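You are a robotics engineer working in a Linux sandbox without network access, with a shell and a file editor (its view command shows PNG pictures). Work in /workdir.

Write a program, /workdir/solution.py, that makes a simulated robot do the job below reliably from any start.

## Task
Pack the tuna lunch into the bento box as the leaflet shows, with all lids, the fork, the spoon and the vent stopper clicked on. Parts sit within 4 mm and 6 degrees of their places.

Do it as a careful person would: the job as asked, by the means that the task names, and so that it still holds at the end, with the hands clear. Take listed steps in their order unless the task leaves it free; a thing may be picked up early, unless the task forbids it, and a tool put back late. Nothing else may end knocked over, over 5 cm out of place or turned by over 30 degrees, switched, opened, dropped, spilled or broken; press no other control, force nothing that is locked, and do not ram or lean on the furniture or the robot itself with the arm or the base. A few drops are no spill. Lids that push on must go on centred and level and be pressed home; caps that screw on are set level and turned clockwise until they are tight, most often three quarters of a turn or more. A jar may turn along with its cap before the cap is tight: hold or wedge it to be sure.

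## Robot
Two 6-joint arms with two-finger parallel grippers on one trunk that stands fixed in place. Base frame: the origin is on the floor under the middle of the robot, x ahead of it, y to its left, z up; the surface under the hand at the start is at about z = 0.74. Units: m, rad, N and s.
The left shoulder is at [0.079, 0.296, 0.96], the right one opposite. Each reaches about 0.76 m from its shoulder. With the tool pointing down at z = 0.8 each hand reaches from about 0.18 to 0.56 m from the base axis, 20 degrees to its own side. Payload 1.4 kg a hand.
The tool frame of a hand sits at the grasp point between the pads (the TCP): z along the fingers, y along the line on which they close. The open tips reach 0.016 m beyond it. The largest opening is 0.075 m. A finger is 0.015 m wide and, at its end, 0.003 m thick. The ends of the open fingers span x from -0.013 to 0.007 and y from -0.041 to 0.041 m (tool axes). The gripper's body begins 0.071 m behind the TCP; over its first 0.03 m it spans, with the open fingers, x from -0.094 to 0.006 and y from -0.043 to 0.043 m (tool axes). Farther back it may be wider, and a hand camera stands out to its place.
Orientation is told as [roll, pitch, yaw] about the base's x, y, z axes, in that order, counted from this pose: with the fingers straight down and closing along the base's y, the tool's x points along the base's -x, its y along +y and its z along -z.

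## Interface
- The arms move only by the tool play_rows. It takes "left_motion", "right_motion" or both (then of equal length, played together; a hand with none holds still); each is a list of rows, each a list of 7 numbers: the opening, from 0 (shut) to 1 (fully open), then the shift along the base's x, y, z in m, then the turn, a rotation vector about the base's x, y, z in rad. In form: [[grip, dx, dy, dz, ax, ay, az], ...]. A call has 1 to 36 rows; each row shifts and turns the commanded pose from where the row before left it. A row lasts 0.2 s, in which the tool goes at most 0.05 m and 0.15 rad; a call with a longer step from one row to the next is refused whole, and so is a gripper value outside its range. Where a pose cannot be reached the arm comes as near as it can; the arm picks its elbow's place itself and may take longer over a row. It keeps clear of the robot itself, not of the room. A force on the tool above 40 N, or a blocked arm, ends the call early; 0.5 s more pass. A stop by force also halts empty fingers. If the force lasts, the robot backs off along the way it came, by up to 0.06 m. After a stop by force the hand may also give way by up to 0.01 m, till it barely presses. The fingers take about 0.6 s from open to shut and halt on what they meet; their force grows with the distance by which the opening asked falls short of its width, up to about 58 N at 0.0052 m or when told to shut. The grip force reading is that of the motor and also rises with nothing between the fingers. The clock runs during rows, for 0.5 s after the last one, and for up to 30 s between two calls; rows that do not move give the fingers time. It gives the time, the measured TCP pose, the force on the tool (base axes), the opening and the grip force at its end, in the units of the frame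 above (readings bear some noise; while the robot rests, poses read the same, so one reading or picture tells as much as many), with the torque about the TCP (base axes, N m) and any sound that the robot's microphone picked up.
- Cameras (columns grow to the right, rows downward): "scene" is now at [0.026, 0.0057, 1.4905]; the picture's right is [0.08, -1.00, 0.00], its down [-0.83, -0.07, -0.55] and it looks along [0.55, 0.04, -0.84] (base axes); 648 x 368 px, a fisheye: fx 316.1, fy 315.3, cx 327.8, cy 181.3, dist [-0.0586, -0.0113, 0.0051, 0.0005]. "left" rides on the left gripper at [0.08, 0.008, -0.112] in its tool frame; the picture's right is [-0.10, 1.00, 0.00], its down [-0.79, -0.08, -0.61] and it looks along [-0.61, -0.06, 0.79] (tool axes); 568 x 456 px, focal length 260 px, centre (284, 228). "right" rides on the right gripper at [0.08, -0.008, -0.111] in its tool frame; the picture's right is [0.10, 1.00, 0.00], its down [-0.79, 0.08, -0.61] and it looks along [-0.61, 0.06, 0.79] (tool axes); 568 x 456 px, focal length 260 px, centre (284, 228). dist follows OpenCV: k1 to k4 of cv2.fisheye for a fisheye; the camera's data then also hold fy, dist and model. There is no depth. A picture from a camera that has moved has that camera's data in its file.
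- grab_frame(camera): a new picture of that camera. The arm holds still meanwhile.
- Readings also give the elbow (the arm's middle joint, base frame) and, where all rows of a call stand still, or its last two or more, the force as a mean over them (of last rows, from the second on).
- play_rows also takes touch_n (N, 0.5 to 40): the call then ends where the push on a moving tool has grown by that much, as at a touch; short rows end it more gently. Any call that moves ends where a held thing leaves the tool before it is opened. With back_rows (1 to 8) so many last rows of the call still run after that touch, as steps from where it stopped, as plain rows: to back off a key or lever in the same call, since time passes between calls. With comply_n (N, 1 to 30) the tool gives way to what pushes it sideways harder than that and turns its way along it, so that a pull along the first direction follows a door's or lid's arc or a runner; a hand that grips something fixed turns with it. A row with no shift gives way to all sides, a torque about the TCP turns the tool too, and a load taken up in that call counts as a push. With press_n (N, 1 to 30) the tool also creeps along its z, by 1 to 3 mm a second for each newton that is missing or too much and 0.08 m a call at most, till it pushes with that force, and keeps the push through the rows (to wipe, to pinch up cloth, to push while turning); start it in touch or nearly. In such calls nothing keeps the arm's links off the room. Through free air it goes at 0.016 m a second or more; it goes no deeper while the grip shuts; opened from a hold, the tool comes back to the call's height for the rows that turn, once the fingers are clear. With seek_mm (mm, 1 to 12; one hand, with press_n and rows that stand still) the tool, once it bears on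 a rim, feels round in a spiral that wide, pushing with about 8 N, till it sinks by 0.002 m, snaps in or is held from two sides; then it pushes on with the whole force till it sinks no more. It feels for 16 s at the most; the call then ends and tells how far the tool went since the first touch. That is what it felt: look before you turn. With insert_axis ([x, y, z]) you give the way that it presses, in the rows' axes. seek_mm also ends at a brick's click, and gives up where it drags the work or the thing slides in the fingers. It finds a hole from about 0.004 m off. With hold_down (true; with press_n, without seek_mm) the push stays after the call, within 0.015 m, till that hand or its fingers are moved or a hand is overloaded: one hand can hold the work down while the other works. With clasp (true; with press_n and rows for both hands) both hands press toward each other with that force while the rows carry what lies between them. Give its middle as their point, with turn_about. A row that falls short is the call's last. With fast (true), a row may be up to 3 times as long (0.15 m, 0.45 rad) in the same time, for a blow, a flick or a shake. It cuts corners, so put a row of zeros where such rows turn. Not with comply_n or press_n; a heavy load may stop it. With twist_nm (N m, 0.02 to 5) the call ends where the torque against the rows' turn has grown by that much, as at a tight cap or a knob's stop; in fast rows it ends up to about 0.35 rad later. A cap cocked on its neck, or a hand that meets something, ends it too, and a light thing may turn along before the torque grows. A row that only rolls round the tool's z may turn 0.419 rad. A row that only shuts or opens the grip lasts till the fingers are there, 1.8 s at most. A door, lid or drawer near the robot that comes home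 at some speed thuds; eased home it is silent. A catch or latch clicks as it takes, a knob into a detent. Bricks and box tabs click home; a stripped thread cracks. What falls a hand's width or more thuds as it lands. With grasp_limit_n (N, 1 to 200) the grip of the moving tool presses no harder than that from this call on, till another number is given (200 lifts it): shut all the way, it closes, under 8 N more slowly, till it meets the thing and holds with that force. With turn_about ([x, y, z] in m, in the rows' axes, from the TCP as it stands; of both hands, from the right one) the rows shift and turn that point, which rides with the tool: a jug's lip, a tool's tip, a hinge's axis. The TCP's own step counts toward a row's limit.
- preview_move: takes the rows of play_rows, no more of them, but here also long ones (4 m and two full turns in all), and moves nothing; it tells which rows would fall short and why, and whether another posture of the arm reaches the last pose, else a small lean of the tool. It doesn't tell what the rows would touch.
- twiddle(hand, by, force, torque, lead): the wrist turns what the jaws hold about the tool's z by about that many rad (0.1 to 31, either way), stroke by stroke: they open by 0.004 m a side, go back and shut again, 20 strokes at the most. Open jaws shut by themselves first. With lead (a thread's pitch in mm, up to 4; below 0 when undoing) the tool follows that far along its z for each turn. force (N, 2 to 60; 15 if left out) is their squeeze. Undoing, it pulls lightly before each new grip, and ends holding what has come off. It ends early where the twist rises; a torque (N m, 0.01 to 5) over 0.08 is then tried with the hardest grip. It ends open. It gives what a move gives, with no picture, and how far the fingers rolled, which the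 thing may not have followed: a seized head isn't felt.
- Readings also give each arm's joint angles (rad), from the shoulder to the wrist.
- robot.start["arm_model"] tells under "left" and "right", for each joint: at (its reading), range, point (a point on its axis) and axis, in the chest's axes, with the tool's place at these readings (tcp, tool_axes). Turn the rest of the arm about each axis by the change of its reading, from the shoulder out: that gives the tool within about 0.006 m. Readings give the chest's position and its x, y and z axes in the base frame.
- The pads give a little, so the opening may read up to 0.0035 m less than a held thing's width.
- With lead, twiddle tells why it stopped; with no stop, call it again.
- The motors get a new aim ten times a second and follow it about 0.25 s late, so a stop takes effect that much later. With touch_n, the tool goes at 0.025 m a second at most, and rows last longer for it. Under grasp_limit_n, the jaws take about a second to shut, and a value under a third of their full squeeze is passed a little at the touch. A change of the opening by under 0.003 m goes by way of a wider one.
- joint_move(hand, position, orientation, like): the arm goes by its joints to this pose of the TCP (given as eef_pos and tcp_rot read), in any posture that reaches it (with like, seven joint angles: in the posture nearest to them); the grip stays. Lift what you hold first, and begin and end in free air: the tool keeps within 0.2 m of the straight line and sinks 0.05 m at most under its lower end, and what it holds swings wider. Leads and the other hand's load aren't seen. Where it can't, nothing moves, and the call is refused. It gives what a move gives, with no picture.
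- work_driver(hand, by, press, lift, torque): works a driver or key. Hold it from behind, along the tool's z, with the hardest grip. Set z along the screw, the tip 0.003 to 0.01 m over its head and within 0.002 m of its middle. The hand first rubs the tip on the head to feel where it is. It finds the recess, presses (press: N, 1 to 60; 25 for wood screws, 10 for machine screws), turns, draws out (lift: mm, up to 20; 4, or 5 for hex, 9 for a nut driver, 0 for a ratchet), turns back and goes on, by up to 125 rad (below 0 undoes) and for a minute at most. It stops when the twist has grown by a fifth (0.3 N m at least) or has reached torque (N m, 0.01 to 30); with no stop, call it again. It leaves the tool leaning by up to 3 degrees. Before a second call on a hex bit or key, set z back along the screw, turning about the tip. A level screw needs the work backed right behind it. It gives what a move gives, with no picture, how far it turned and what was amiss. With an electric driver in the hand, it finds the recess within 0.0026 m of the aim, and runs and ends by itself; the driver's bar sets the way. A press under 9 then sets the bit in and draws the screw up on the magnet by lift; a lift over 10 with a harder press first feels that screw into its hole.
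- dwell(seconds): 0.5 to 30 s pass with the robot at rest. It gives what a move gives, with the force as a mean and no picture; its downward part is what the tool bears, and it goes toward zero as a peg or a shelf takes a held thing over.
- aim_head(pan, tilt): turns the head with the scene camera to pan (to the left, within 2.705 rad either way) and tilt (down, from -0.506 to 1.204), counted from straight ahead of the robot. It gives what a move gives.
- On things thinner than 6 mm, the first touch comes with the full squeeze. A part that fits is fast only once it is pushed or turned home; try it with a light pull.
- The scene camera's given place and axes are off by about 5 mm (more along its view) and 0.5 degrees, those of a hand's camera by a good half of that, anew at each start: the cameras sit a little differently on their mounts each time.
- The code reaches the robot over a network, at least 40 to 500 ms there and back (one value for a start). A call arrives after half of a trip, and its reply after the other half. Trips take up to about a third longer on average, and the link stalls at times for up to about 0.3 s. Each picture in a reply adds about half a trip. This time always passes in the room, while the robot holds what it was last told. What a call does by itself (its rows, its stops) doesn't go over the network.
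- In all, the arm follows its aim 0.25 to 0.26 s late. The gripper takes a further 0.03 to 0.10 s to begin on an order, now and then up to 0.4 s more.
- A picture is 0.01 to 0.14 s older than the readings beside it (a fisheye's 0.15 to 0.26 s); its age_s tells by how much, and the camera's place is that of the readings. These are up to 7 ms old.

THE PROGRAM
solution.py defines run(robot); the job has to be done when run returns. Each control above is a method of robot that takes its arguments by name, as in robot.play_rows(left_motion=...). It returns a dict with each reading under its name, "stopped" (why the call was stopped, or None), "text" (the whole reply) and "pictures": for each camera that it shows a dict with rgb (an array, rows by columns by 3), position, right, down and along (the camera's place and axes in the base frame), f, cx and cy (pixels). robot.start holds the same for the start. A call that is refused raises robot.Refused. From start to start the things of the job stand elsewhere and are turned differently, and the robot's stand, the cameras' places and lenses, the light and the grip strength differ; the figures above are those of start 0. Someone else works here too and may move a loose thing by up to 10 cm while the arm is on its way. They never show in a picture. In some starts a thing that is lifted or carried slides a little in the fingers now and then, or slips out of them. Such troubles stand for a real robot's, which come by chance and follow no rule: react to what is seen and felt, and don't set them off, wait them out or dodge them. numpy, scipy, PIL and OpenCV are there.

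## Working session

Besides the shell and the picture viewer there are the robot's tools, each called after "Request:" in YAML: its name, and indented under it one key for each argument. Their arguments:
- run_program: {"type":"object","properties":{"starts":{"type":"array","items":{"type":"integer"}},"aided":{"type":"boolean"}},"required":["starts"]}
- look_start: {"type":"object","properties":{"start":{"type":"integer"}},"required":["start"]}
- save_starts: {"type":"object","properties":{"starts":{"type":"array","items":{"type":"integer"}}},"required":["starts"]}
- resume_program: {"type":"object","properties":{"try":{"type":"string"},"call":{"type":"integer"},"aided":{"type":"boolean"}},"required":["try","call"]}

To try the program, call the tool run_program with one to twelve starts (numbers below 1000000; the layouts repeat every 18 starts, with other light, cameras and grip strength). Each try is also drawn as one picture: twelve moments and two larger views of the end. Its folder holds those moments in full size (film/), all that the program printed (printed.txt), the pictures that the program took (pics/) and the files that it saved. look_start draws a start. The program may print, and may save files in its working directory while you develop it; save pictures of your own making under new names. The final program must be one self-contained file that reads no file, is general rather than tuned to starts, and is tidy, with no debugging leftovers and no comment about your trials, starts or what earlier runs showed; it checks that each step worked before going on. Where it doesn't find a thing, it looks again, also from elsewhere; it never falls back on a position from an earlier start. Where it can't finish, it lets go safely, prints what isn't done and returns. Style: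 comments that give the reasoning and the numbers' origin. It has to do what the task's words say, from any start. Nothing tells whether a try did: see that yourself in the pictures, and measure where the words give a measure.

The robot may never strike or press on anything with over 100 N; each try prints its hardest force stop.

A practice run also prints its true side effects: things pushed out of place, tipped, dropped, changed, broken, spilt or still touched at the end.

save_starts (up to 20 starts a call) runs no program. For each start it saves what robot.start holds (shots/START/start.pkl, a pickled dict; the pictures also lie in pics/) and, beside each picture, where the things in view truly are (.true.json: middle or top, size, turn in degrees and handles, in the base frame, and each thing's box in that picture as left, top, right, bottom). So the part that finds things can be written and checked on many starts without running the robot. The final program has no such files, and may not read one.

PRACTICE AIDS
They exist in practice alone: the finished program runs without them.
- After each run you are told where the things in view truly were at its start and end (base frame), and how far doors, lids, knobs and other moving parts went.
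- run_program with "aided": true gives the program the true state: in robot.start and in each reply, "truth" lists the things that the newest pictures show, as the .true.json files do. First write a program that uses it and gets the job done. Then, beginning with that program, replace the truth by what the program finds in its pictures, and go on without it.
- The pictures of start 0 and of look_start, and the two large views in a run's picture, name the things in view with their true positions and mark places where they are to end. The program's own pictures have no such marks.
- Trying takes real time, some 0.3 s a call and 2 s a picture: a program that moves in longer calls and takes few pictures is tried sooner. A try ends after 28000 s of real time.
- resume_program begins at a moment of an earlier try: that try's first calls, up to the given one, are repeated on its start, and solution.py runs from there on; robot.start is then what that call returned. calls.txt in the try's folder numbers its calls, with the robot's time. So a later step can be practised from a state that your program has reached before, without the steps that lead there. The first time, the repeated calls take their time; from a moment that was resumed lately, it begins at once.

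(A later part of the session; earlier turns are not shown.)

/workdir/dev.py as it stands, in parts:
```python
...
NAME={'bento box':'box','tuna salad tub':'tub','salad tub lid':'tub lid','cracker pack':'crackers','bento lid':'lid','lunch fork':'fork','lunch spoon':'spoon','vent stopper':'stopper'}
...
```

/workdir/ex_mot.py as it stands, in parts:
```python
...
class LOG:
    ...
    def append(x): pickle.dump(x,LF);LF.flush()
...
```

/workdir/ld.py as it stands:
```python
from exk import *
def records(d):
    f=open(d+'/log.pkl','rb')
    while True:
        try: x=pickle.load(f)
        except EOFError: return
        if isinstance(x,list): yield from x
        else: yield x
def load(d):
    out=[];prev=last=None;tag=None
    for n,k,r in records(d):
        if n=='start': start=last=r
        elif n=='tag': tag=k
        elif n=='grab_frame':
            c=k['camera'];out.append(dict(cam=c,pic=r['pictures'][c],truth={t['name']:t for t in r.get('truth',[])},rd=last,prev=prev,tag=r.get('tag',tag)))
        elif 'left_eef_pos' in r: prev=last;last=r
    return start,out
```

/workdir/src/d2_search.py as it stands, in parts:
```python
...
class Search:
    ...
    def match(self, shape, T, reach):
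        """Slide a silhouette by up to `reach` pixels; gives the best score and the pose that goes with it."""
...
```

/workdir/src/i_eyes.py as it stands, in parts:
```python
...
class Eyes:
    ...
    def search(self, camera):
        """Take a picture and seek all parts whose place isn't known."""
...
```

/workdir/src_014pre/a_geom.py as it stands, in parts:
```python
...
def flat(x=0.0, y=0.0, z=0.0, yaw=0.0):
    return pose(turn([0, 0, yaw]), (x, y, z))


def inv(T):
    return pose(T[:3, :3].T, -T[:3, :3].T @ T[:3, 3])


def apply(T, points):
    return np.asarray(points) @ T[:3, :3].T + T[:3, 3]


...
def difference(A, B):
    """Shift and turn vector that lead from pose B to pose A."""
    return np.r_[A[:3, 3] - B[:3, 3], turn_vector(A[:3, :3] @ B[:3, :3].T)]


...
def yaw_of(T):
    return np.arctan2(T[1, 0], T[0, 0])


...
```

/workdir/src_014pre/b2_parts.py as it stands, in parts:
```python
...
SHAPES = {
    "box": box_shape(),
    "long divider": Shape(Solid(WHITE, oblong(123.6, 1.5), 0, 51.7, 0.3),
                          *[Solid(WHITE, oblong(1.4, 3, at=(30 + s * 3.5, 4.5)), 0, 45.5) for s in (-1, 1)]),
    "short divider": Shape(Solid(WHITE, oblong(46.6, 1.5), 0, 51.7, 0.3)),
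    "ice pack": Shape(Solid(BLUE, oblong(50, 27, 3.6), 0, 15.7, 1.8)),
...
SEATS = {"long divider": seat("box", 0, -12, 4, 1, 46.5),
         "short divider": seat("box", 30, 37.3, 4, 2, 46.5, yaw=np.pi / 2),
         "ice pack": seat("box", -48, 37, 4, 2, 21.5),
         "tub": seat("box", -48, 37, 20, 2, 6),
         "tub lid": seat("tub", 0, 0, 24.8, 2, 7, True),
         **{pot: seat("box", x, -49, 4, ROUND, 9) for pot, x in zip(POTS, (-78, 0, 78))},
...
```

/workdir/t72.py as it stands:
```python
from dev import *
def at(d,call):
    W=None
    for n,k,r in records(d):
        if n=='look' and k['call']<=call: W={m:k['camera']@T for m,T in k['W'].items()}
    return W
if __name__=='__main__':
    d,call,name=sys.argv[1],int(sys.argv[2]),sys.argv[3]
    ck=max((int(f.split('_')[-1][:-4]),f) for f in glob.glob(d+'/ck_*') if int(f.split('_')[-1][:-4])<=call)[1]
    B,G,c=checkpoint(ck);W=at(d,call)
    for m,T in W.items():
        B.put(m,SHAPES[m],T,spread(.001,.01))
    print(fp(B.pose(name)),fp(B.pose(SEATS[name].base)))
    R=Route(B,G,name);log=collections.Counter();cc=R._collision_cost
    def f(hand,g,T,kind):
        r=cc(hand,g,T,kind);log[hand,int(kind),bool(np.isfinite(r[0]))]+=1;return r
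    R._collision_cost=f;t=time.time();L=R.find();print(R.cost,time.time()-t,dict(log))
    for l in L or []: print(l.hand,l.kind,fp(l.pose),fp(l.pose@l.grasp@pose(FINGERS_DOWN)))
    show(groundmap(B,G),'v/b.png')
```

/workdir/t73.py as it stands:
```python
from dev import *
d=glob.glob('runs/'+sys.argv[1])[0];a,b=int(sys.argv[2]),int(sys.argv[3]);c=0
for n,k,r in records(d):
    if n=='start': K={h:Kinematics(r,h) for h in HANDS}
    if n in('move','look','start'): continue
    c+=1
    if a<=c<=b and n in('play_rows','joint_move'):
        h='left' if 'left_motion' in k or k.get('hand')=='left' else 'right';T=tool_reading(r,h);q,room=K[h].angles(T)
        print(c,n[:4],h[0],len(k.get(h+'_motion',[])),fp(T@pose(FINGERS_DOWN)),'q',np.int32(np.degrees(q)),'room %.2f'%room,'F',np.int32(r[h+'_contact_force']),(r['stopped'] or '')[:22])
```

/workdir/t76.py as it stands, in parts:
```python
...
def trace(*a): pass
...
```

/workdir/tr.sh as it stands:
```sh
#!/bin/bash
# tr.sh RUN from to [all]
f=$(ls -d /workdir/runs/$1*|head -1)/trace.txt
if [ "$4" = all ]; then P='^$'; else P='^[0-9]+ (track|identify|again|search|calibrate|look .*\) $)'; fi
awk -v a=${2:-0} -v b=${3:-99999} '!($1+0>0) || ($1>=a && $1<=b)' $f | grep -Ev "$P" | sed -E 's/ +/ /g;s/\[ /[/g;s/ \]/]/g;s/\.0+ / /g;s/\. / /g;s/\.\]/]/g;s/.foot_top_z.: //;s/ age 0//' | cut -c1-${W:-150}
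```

View /workdir/v/a.png

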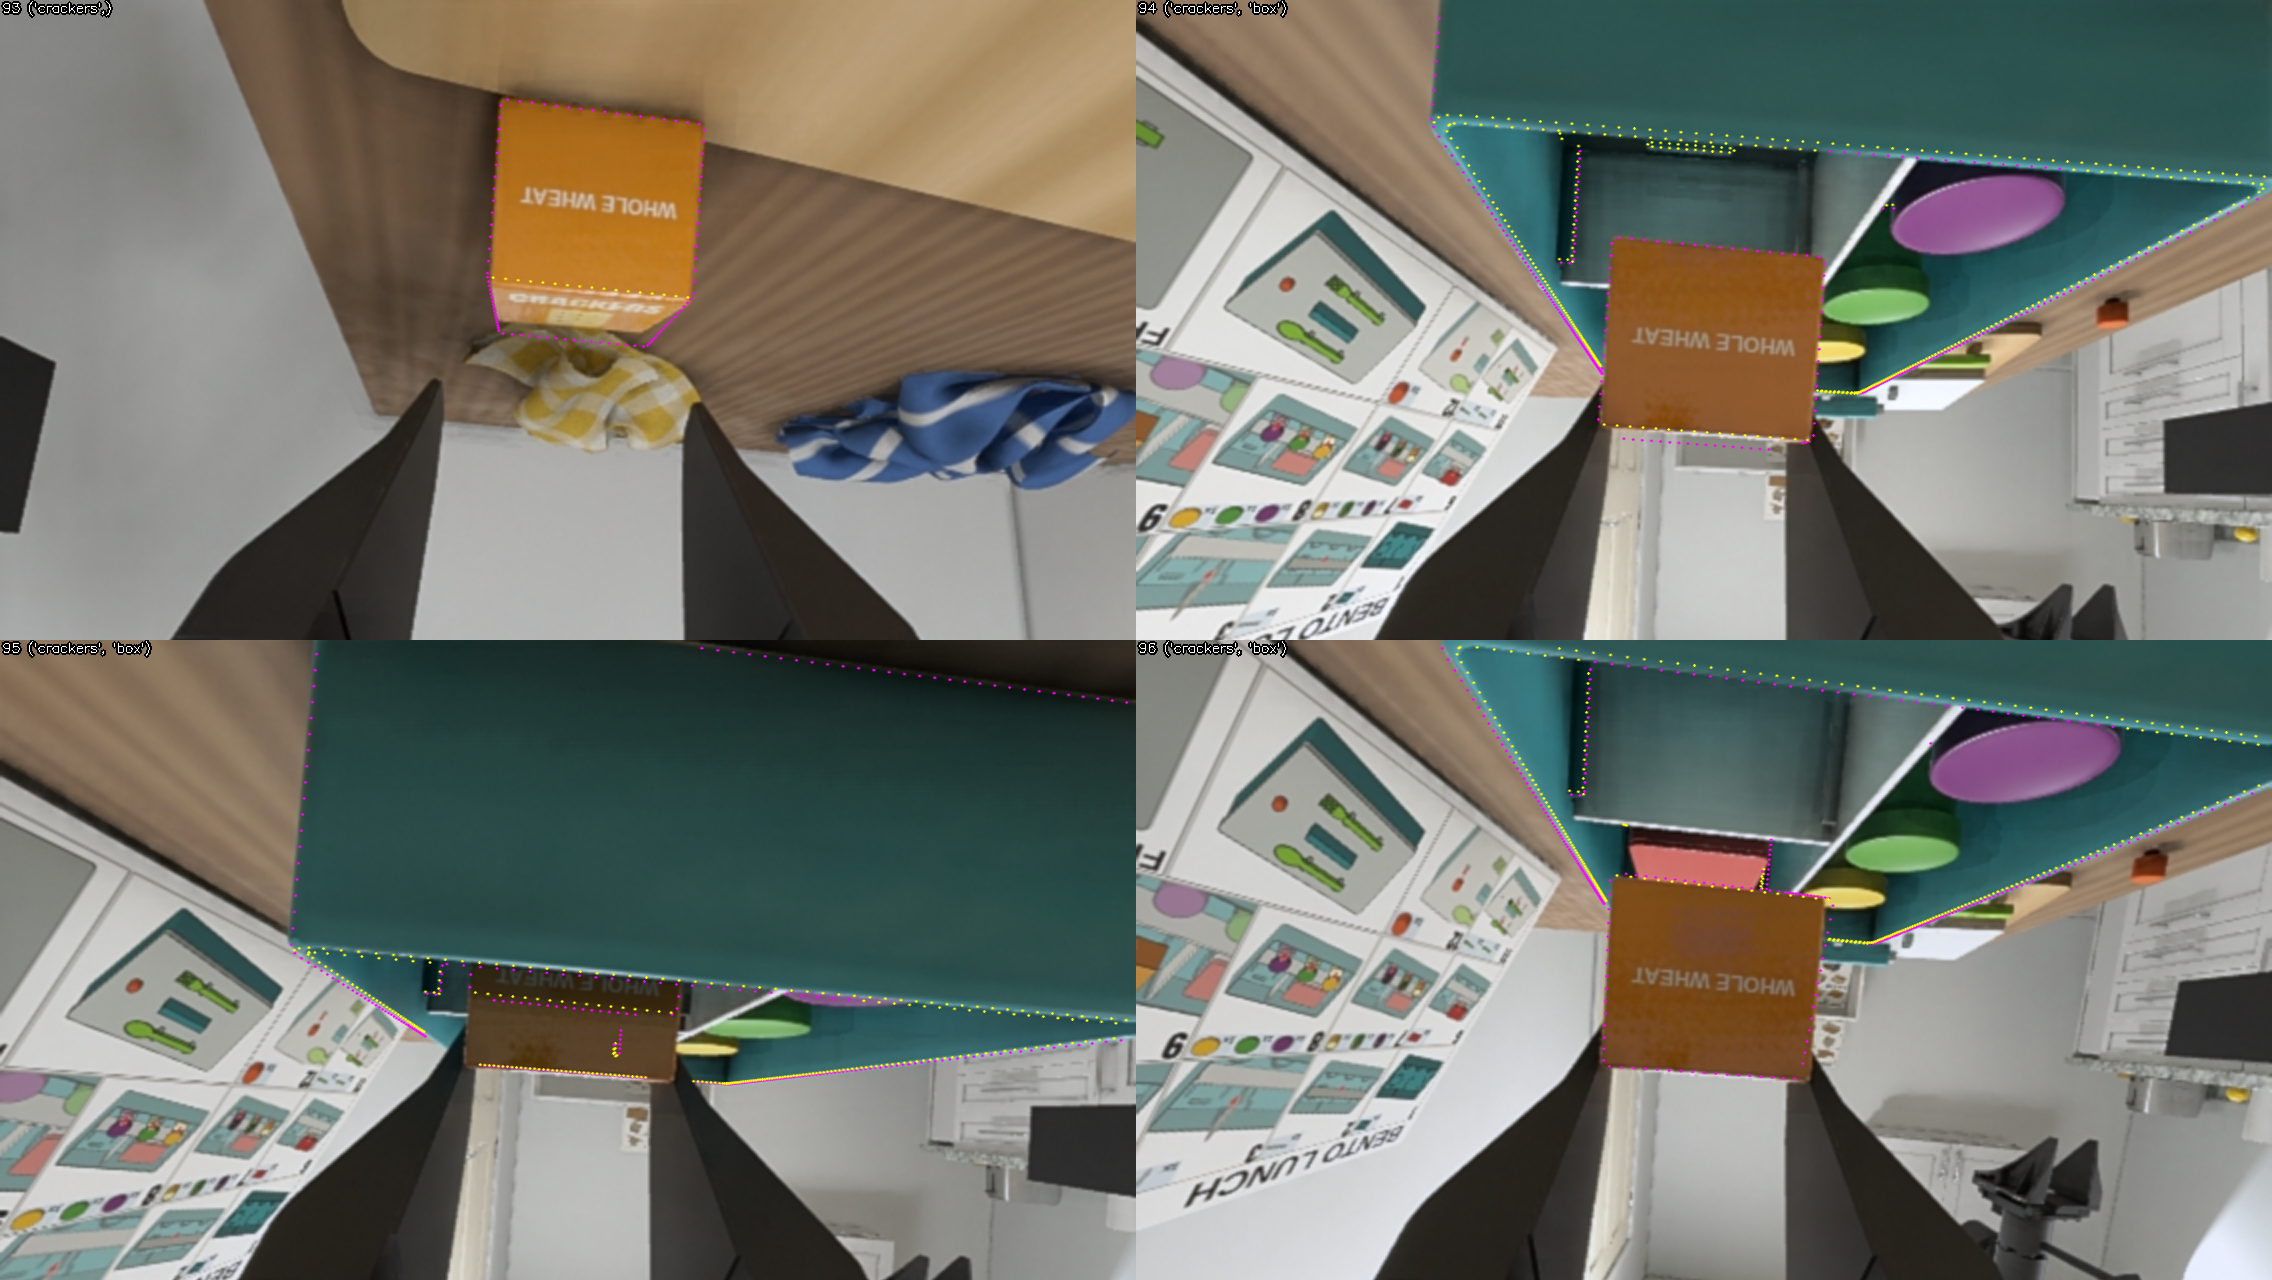

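```bash
cd /workdir; export OMP_NUM_THREADS=1 OPENBLAS_NUM_THREADS=1; sed -i 's/print(R.cost,/print(/' t72.py; python t72.py runs/014_start51 280 "mayonnaise pot lid"; cp v/b.png v/c.png;  python t72.py runs/014_start50 473 "spoon"; python - <<'EOF'
import cv2,numpy as np
a,b=cv2.imread('/workdir/v/c.png'),cv2.imread('/workdir/v/b.png');print(a.shape);im=np.vstack([a,b]);cv2.imwrite('/workdir/v/a.png',cv2.resize(im,None,fx=1000/im.shape[1],fy=1000/im.shape[1],interpolation=cv2.INTER_AREA))
EOF
grep -A12 "def groundmap" dev.py; W=210 ./tr.sh 014_start50 474 566 | grep -E "route|gap|seated|TROUB|drag" | grep -v None
```

```text
<[ 194. -393.  747.] [ 13. -15.  -2.]> <[435. -38. 745.] [ 0. -1. -1.]>
1.0155646800994873 {('right', 0, False): 52, ('right', 1, False): 47, ('right', 2, True): 6, ('right', 1, True): 5}
<[419. 378. 758.] [ 0. -1. -0.]> <[367. 144. 794.] [   0.   -0. -177.]>
6.0030786991119385 {('left', 2, False): 425, ('left', 1, True): 88, ('left', 0, True): 66, ('left', 2, True): 65, ('left', 0, False): 2}
(500, 1120, 3)
def groundmap(B,G):
    im=np.dstack([G.bare*120+G.board*100,G.bare*120+G.board*60,G.bare*120]).astype(np.uint8)
    for n in B.parent:
        cells=(apply(B.pose(n),SHAPES[n].corners)[:,1::-1]-G.CORNER[::-1])/G.CELL;cv2.polylines(im,[cv2.convexHull(np.int32(cells))],True,(0,255,0))
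    return cv2.resize(im[::-1,::-1],None,fx=2,fy=2,interpolation=cv2.INTER_NEAREST)
class _Fake:
    class Refused(Exception): pass
    def __init__(s,start): s.start=start;s.next=None
    def grab_frame(s,camera): return dict(pictures={camera:s.next})
def fakejob(path):
    c=pickle.load(open(path,'rb'));r=_Fake(c['start']);job=Job(r);B=job.belief;B.__dict__.update(c['B']);B.shape.update({n:SHAPES[n] for n in B.nominal})
    for h,a in c['A'].items(): job.arms[h].__dict__.update(a)
    e=job.eyes;e.tints,e.sure,w,b,b2=c['E'][:5];e.ground.board,e.ground.bare=[np.unpackbits(x)[:250*560].reshape(250,560)>0 for x in(b,b2)];job.done=c['done'];return job
481 TROUBLE spoon no way was found to take it to its place
485 route spoon ((left 0 10 [387 379 772] 30 0) (left 2 10 [396 332 757] 30 0) (left 2 0 [406 314 758] 30 0) (left 1 0 [382 90 827] 17 0))
492 gap spoon 0.011 <[-29.5 0.1 22] [-180 -9.6 -179.9]>
492 route spoon ((left 2 10 [470 318 757] 30 0))
503 TROUBLE spoon no way was found to take it to its place
511 TROUBLE spoon no way was found to take it to its place
519 TROUBLE spoon no way was found to take it to its place
527 TROUBLE spoon no way was found to take it to its place
535 TROUBLE spoon no way was found to take it to its place
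543 TROUBLE spoon no way was found to take it to its place
551 TROUBLE spoon no way was found to take it to its place
559 TROUBLE spoon no way was found to take it to its place
```

View /workdir/v/a.png

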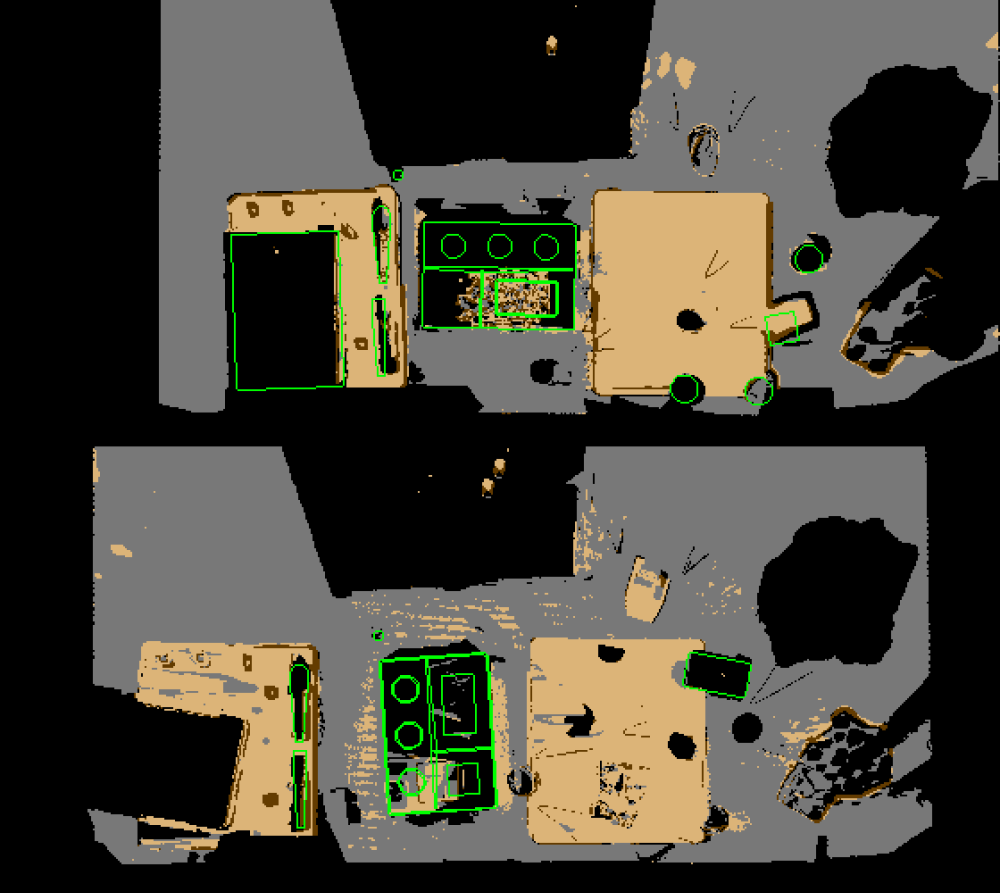

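```bash
cd /workdir; W=170 ./tr.sh 014_start52 169 240 | grep -v "^.* cost" | head -48
```

```text
0 ===== long divider sim 0 real 1 cpu 1
169 seated tub False True True [0.7 0.5 0.9 -0.1 -0.7 0.3]
169 truth tub [-47.3 37.4 36] yaw 0 {'tilt': 0, [0.76, 0.792]} box (0.410 0.176 0.771) -92.000
169 ===== tub lid sim 353 real 356 cpu 46
169 route tub lid ((right 0 0 [406 -268 765] 75 0) (right 2 0 [310 -194 768] 75 0) (left 2 30 [310 -188 769] 75 0) (left 1 30 [450 233 804] 64 0))
176 at grasp [-0.6 -0.4 1.1 -0.1 -0.2 0.1]
177 gap tub lid 0.059 <[-0.4 -0.5 19.2] [-179.8 0 -179.8]>
177 route tub lid ((right 2 0 [505 -311 759] 75 0) (right 2 50 [485 -316 756] 75 0) (right 1 50 [449 206 802] 64 0))
185 route tub lid ((right 0 50 [487 -317 755] 75 0) (right 1 50 [449 206 802] 64 0))
191 at grasp [0.3 0.8 -0.5 0 0.1 -0.1]
192 gap tub lid 0.058 <[-1.2 -0.7 26.1] [-179.9 -49.9 179.9]>
192 route tub lid ((right 1 50 [449 206 802] 64 0))
195 watcher None
196 aimed [3.5 0.6 35.1 -0.3 3.1 0]
198 aimed [-0.1 1.2 13.7 0.2 0.8 -0]
200 creep [-0 0.3 11.5 -0 -0.2 0.1]
204 probe 7 [0.3 -0.1 6.1 0.1 -0.2 -0.1] [-1.9 -3.8 4.9]
206 aimed [-1.7 0.4 18.5 0.4 0.6 -0.2]
209 creep [-1 0.2 8.9 0.1 0.3 0.1]
211 probe 7 [0 -1.3 6.8 -0.3 -0.1 -0.4] [3.7 4.1 5.7]
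213 aimed [-1.8 -0.2 12 0.5 0.6 -0.6]
217 creep [0.6 -0.8 11.1 -0 -0.1 0.2]
220 probe 7 [1.7 -2.1 7.3 -0.3 -0.5 -0.1] [-0.9 -0.7 4.5]
222 aimed [-0.9 0.2 15.3 0.5 0.6 -0.1]
224 creep [0.3 0.9 12.1 -0.3 -0.3 -0]
227 probe 7 [2.2 -1 7.4 -0.3 -0.3 -0.2] [-2.4 -2.8 4.4]
230 watcher None
231 aimed [3.8 0.5 39.2 0 -0.3 0.2]
233 aimed [0.9 -0.8 24.8 0 -0.3 0]
239 creep [-1.9 -0.4 8.8 0 0.1 -0.1]
```

```bash
cd /workdir; W=190 ./tr.sh 014_start41 498 720 all | grep -E "route|identify|gap|seated|truth|probe|TROUBLE|down" | head -44
```

```text
498 seated fork True True True [-0 -0 -0 0 0 -0]
498 truth fork [-0.9 -55 74] yaw -1 {'tilt': 0, [0.81, 0.818]} box (0.413 0.158 0.771) 3.000
500 identify stopper ((pper 3 0.700 14.600) (pper 166 0.490 9.300) (pper 47 0.530 7.100) (pper 80 0.320 3.000) (pper 133 0.360 2.400))
500 route stopper ((left 0 0 [540 421 765] 34 0) (left 1 0 [518 167 825] 21 0))
509 gap stopper 0.015 <[-0.4 -1.6 24.8] [179.6 -0.1 180]>
509 route stopper ((left 1 0 [518 167 825] 21 0))
519 probe 5 [0.1 0.6 1.8 0.1 0.2 0] [-300 700 1100]
522 down -1 [0.1 -0 1.2 0.1 0.1 0] [3.3 -0.6 4.7]
528 seated stopper False True True [-0.2 0.2 1.9 0.2 -0.2 -0]
528 truth stopper [99.2 0.8 74] yaw -157 {'tilt': 180, [0.805, 0.822]} box (0.413 0.158 0.771) 3.000
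540 seated stopper False True True [-0 0.4 2.4 0.2 -0.2 -0]
540 truth stopper [99.2 0.8 74] yaw -157 {'tilt': 180, [0.805, 0.822]} box (0.413 0.158 0.771) 3.000
540 route stopper ((left 0 0 [517 169 828] 34 0) (left 1 0 [517 168 825] 21 0))
548 gap stopper 0.015 <[-0.4 0.7 26.1] [-179.9 0 180]>
548 route stopper ((left 1 0 [518 169 826] 21 0))
555 probe 5 [-0.5 0.2 0.8 0 0.2 -0] [-1 0.2 2.7]
561 seated stopper False True True [-0.8 0.3 0.5 -0.1 0.1 -0]
561 truth stopper [99.2 0.8 74] yaw -157 {'tilt': 180, [0.805, 0.822]} box (0.413 0.158 0.771) 3.000
573 seated stopper False True True [-0.7 0.2 2 -0.2 0.1 -0]
573 truth stopper [99.2 0.8 74] yaw -157 {'tilt': 180, [0.805, 0.822]} box (0.413 0.158 0.771) 3.000
573 route stopper ((left 0 0 [517 168 827] 34 0) (left 1 0 [517 168 825] 21 0))
580 gap stopper 0.015 <[-0.2 0 25.1] [-179.9 0.1 -180]>
580 route stopper ((left 1 0 [518 168 825] 21 0))
587 probe 5 [0.6 -0.2 1.7 -0 -0.2 -0] [0.2 -0.2 0.1]
588 down -1 [0.6 -0.2 0.6 -0 -0.2 -0] [600 200 1000]
594 seated stopper False True True [-0.1 -0.6 -0.3 -0.4 0.4 -0]
594 truth stopper [100.1 -0.2 74] yaw -157 {'tilt': 180, [0.805, 0.822]} box (0.413 0.158 0.771) 3.000
607 seated stopper False True True [0.3 -0.6 1.4 -0.4 0.4 -0]
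607 truth stopper [100.1 -0.2 74] yaw -157 {'tilt': 180, [0.805, 0.822]} box (0.413 0.158 0.771) 3.000
607 route stopper ((left 0 0 [518 168 827] 34 0) (left 1 0 [518 168 825] 21 0))
614 gap stopper 0.014 <[-0.4 0.7 24.4] [-179.9 -0.1 -180]>
614 route stopper ((left 1 0 [518 169 825] 21 0))
620 probe 5 [0.4 -0 0.9 -0 -0.1 -0] [100 -300 800]
626 seated stopper False True True [0.1 0.1 0.5 -0.2 -0.1 0]
626 truth stopper [100.2 0.8 74] yaw -157 {'tilt': 180, [0.805, 0.822]} box (0.413 0.158 0.771) 3.000
640 seated stopper False True True [0.3 0.2 2 -0.3 -0 0]
640 truth stopper [100.2 0.8 74] yaw -157 {'tilt': 180, [0.805, 0.822]} box (0.413 0.158 0.771) 3.000
640 route stopper ((left 0 0 [518 169 827] 34 0) (left 1 0 [517 168 825] 21 0))
648 gap stopper 0.015 <[-0.6 0.8 24.9] [-179.8 0 180]>
648 route stopper ((left 1 0 [516 169 825] 21 0))
658 probe 5 [1.6 -0.4 0.5 -0.2 -0.5 -0] [1 -0.6 1.7]
664 seated stopper False True True [0.9 -0.7 0.5 -0.1 -0.2 -0]
664 truth stopper [101.2 0.7 74] yaw -157 {'tilt': 180, [0.805, 0.822]} box (0.413 0.158 0.771) 3.000
676 seated stopper False True True [1.3 -0.2 2.3 -0.1 -0.3 0]
```

```bash
cd /workdir; export OMP_NUM_THREADS=1 OPENBLAS_NUM_THREADS=1; cat > t77.py <<'EOF'
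"""t77.py RUN name from to: truth of the part relative to its base at each picture, beside the belief"""
from dev import *
d=glob.glob('runs/'+sys.argv[1]+'*')[0];name=sys.argv[2];a,b=map(int,sys.argv[3:5]);S=SEATS[name];tr={}
for n,k,r in records(d):
    if n=='look':
        if a<=k['call']<=b and name in k['W']:
            W=k['W'];o=difference(inv(W[S.base]@S.pose)@W[name],np.eye(4))[:3]*1000;s=''
            if name in tr and S.base in tr:
                t,u=tr[name],tr[S.base];P=flat(*u['centre'],0);R=(k['camera']@W[S.base]@S.pose)[:3,:3]
                mid=apply(S.pose,SHAPES[name].middle)-SHAPES[S.base].middle;Rb=flat(yaw=yaw_of(k['camera']@W[S.base]))[:3,:3]
                s='truth %s tilt %s dyaw %d'%(np.round(R.T@(np.array(t['centre'])-u['centre']-Rb@mid)*1000,1),t['tilt'],(t['yaw']-u['yaw']+45)%90-45)
            print(k['call'],k['pic'],k['hand'][0],'belief',np.round(o,1),s,'' if set(k['wanted'])<=k['seen'] else 'MISS')
        continue
    if n=='move': continue
    for t in r.get('truth') or []: tr[NAME.get(t['name'],t['name'])]=t
EOF
python t77.py 014_start52 "tub lid" 190 310;  W=170 ./tr.sh 014_start52 240 316 | grep -E "probe|down|push"; python t73.py 014_start52 198 206 | cut -c1-170
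```

```text
194 51 r belief [ 1.4 47.9 43.4] truth [ 1.3 47.9 41.3] tilt 5 dyaw 0 
196 52 r belief [ 3.5  0.6 35.1] truth [ 2.8 -0.1 35.1] tilt 4 dyaw 0 
198 53 r belief [-0.1  1.2 13.7] truth [-0.1 -0.1 13.1] tilt 2 dyaw 0 
206 54 r belief [-1.7  0.4 18.5] truth [-2.1 -1.1 18.1] tilt 1 dyaw 0 
213 55 r belief [-1.8 -0.2 12. ] truth [-2.  -1.1 12.1] tilt 1 dyaw 0 
222 56 r belief [-0.9  0.2 15.3] truth [-1.1 -0.1 15.1] tilt 1 dyaw 0 
229 57 r belief [-25.  44.  44.] truth [-25.4  44.1  44.3] tilt 1 dyaw 0 
231 58 r belief [ 3.8  0.5 39.2] truth [ 3.9  0.9 39.1] tilt 0 dyaw 0 
233 59 r belief [ 0.9 -0.8 24.8] truth [ 0.9 -0.1 25.1] tilt 1 dyaw 0 
243 60 r belief [-0.2 -2.7 15.6] truth [-1.  -3.1 15.1] tilt 1 dyaw 0 
253 61 r belief [-1.3  3.5 13.2] truth [-1.1  2.9 13.1] tilt 1 dyaw 0 
259 62 r belief [-1.6  0.6 14. ] truth [-1.  -1.1 14.1] tilt 1 dyaw 1 
269 63 r belief [-47.6  25.6  37.1] truth [-47.7  25.6  37.2] tilt 1 dyaw 0 
271 64 r belief [-0.6 -6.6 41.3] truth [-0.8 -7.2 42.1] tilt 1 dyaw 0 
273 65 r belief [ 1.8 -0.7 22. ] truth [ 2.  -1.1 22.1] tilt 1 dyaw 0 
280 66 r belief [-0.4  2.3 15.2] truth [-0.   0.9 15.1] tilt 1 dyaw 0 
289 67 r belief [ 1.5 -2.5 22.8] truth [ 1.1 -3.1 23.1] tilt 1 dyaw 1 
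297 68 r belief [-2.3  0.3 15.6] truth [-2.  -1.1 15.1] tilt 1 dyaw 0 
241 probe 7 [-1.1 -0.8 6.8 0 0.1 -0.3] [-8.4 -8.8 4.9]
251 probe 7 [1.5 -3.2 7.2 -0.2 -0.1 -0.5] [-1.8 -2.3 4.9]
257 probe 7 [-0.2 0.3 7.5 -0.1 -0.1 -0.2] [-0.7 -0.6 4.3]
267 probe 7 [-1.3 -4.1 6.3 -0.4 0.1 -0.4] [-0.6 -1.4 5.1]
278 probe 7 [2.8 0.2 8 -0.1 -0.1 0.1] [0 -0.6 4.3]
287 probe 7 [-1.8 0.7 7.5 0 -0 -0.1] [0.3 -0.5 4.6]
295 probe 7 [1.1 -2.2 6.5 0.2 0.3 -0.1] [0 0.5 5.2]
304 probe 7 [1.6 1.3 7.8 -0.1 -0.1 -0.1] [0.1 1 4.7]
199 play r 3 <[454. 210. 824.] [ -6. -54.  95.]> q [ 46  64  40  28  32 -31] room 0.29 F [2 2 0] 
200 play r 4 <[453. 209. 820.] [ -6. -54.  95.]> q [ 46  64  41  27  32 -31] room 0.30 F [-2 -2  0] 
201 play r 3 <[454. 209. 816.] [ -6. -54.  95.]> q [ 46  65  40  27  32 -31] room 0.29 F [-1 -1  1] 
202 play r 3 <[453. 209. 815.] [ -6. -54.  95.]> q [ 46  65  40  27  32 -31] room 0.29 F [-1 -1  3] 
203 play r 2 <[454. 209. 815.] [ -6. -54.  94.]> q [ 46  65  41  27  32 -31] room 0.30 F [0 0 4] 
204 play r 2 <[454. 209. 815.] [ -6. -54.  94.]> q [ 46  65  41  27  32 -31] room 0.30 F [-1 -3  4] 
205 play r 4 <[451. 206. 827.] [ -5. -53.  94.]> q [ 46  63  40  30  32 -31] room 0.29 F [ 1  1 -1] 
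```

```bash
cd /workdir; cat > t78.py <<'EOF'
"""probe statistics: offsets of hits and misses per part kind"""
import glob,re,collections,numpy as np
R=collections.defaultdict(list)
for d in sorted(glob.glob('runs/01[234]*')):
    L=open(d+'/trace.txt').read().split('\n');cur=None;lean=0;k=0
    for i,l in enumerate(L):
        m=re.match(r'\d+ ===== (.*?) sim',l)
        if m: cur=m[1];k=0
        m=re.search(r' route .*\((?:left|right) 1 (\d+) ',l)
        if m: lean=int(m[1])
        m=re.match(r'\d+ probe ([\d.]+) \[(.*?)\]',l)
        if m and not(cur.endswith('divider') and float(m[1])>50):
            o=np.array(m[2].split(),float);nxt=next((x for x in L[i+1:] if re.match(r'\d+ (aimed|seated|down|probe|TROUBLE|pushed)',x)),'')
            hit=not re.match(r'\d+ (aimed|TROUBLE|probe)',nxt);k+=1
            R[re.sub(r'^\w+ pot','pot',cur)].append((hit,lean,k,*o[:3]))
for n,v in R.items():
    v=np.array(v);f=v[v[:,2]==1]
    print('%-14s'%n,'first %d/%d'%(f[:,0].sum(),len(f)),'later %d/%d'%(v[v[:,2]>1,0].sum(),(v[:,2]>1).sum()),'| lean<=20 %d/%d'%(v[v[:,1]<=20,0].sum(),(v[:,1]<=20).sum()),'lean>=40 %d/%d'%(v[v[:,1]>=40,0].sum(),(v[:,1]>=40).sum()))
EOF
python t78.py; W=130 ./tr.sh 014_start51 431 475 | grep -E "route|probe|down|aimed|creep|TROU" | head -24; W=130 ./tr.sh 014_start45 543 640 | grep -E "route|probe|down|seated"
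```

```text
long divider   first 26/29 later 106/154 | lean<=20 87/110 lean>=40 1/1
short divider  first 21/25 later 7/23 | lean<=20 20/33 lean>=40 5/12
ice pack       first 24/25 later 2/2 | lean<=20 20/21 lean>=40 0/0
tub            first 22/23 later 1/1 | lean<=20 19/20 lean>=40 2/2
tub lid        first 16/23 later 8/26 | lean<=20 14/18 lean>=40 5/26
pot            first 66/70 later 4/4 | lean<=20 53/55 lean>=40 8/9
pot lid        first 51/58 later 8/18 | lean<=20 47/53 lean>=40 4/6
crackers       first 16/17 later 4/18 | lean<=20 12/13 lean>=40 3/3
lid            first 16/17 later 1/2 | lean<=20 17/19 lean>=40 0/0
spoon          first 15/16 later 6/6 | lean<=20 20/21 lean>=40 1/1
fork           first 18/18 later 4/4 | lean<=20 22/22 lean>=40 0/0
stopper        first 11/16 later 19/31 | lean<=20 24/36 lean>=40 4/9
fallen crackers first 1/1 later 0/0 | lean<=20 0/0 lean>=40 0/0
fallen lid     first 1/1 later 0/0 | lean<=20 1/1 lean>=40 0/0
fallen tub     first 1/1 later 0/0 | lean<=20 1/1 lean>=40 0/0
431 route crackers ((right 0 20 [297 -430 784] 68 0) (right 1 20 [348 118 783] 55 0))
438 route crackers ((right 1 20 [348 117 783] 55 0))
440 aimed [-7.3 -3.1 84.1 0.7 14.7 -0.6]
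440 TROUBLE crackers it has slid in the fingers
440 route crackers ((right 1 35 [349 112 779] 55 0))
442 aimed [1.9 -0.2 76 0.4 0.4 0.4]
444 aimed [1.2 -1.9 22.6 -0.4 0.7 0.1]
447 creep [-0.3 0 10.5 0.2 -0 -0.1]
450 probe 9 [1.1 -0.1 7 -0.1 -0.3 -0.1] [-0.2 -2.1 5.5]
452 down -1 [1.2 -0.2 6.7 -0.1 -0.3 -0.1] [-2.1 -3.4 5.9]
454 aimed [-1.9 1.4 20.4 0.6 0.5 0.3]
458 creep [-0.2 0.8 12.1 -0.1 0.1 0]
460 probe 9 [-0.2 0.3 7 0.3 -0.2 -0.1] [0.2 -0.6 4.6]
461 down -1 [-0.3 0.2 6.7 0.3 -0.1 -0.2] [-1.6 -2.8 5.1]
463 aimed [-1.9 0.7 19.7 0.9 0.5 0.1]
466 creep [-0.3 -0.7 11.1 0.1 -0.1 0.1]
468 probe 9 [0.5 -0.3 8.2 0.2 -0.1 0.1] [-0.9 -3.7 4.3]
470 aimed [1 -2.5 24.6 0 0.3 -0.3]
543 seated fork True True True [-0 0 -0 0 -0 -0]
545 route stopper ((left 0 20 [608 178 764] 34 0) (left 1 20 [464 78 824] 21 0))
556 route stopper ((left 1 20 [464 77 822] 21 0))
565 probe 5 [0.2 1.1 4.4 0.3 -0.2 0] [2.3 -0.3 4.4]
576 probe 5 [-0.1 1 3.3 0.3 -0.1 0] [1.1 -1.1 4.9]
584 probe 5 [1.7 0.9 4.2 0.3 0 0] [0.8 -0.5 4.7]
590 probe 5 [0.1 2.3 3.5 0.3 -0.2 0] [2.3 0.6 4.3]
598 probe 5 [-0.9 -1.1 3.4 0.1 0 0] [-8.9 4.4 4.1]
605 probe 5 [2 1.4 3.7 0.2 -0 0] [1.3 -0.3 4.3]
614 probe 5 [-1.2 2.7 3.4 0.4 0 0] [-2.6 0.2 4.1]
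621 probe 5 [1.1 -1.2 3.6 0.2 0 0] [0.3 -0.5 4.7]
629 probe 5 [0.5 1.1 -0.3 -0 -0.1 -0] [-0.6 1.4 2.8]
634 seated stopper True True True [0 0 0 -0 0 0]
```

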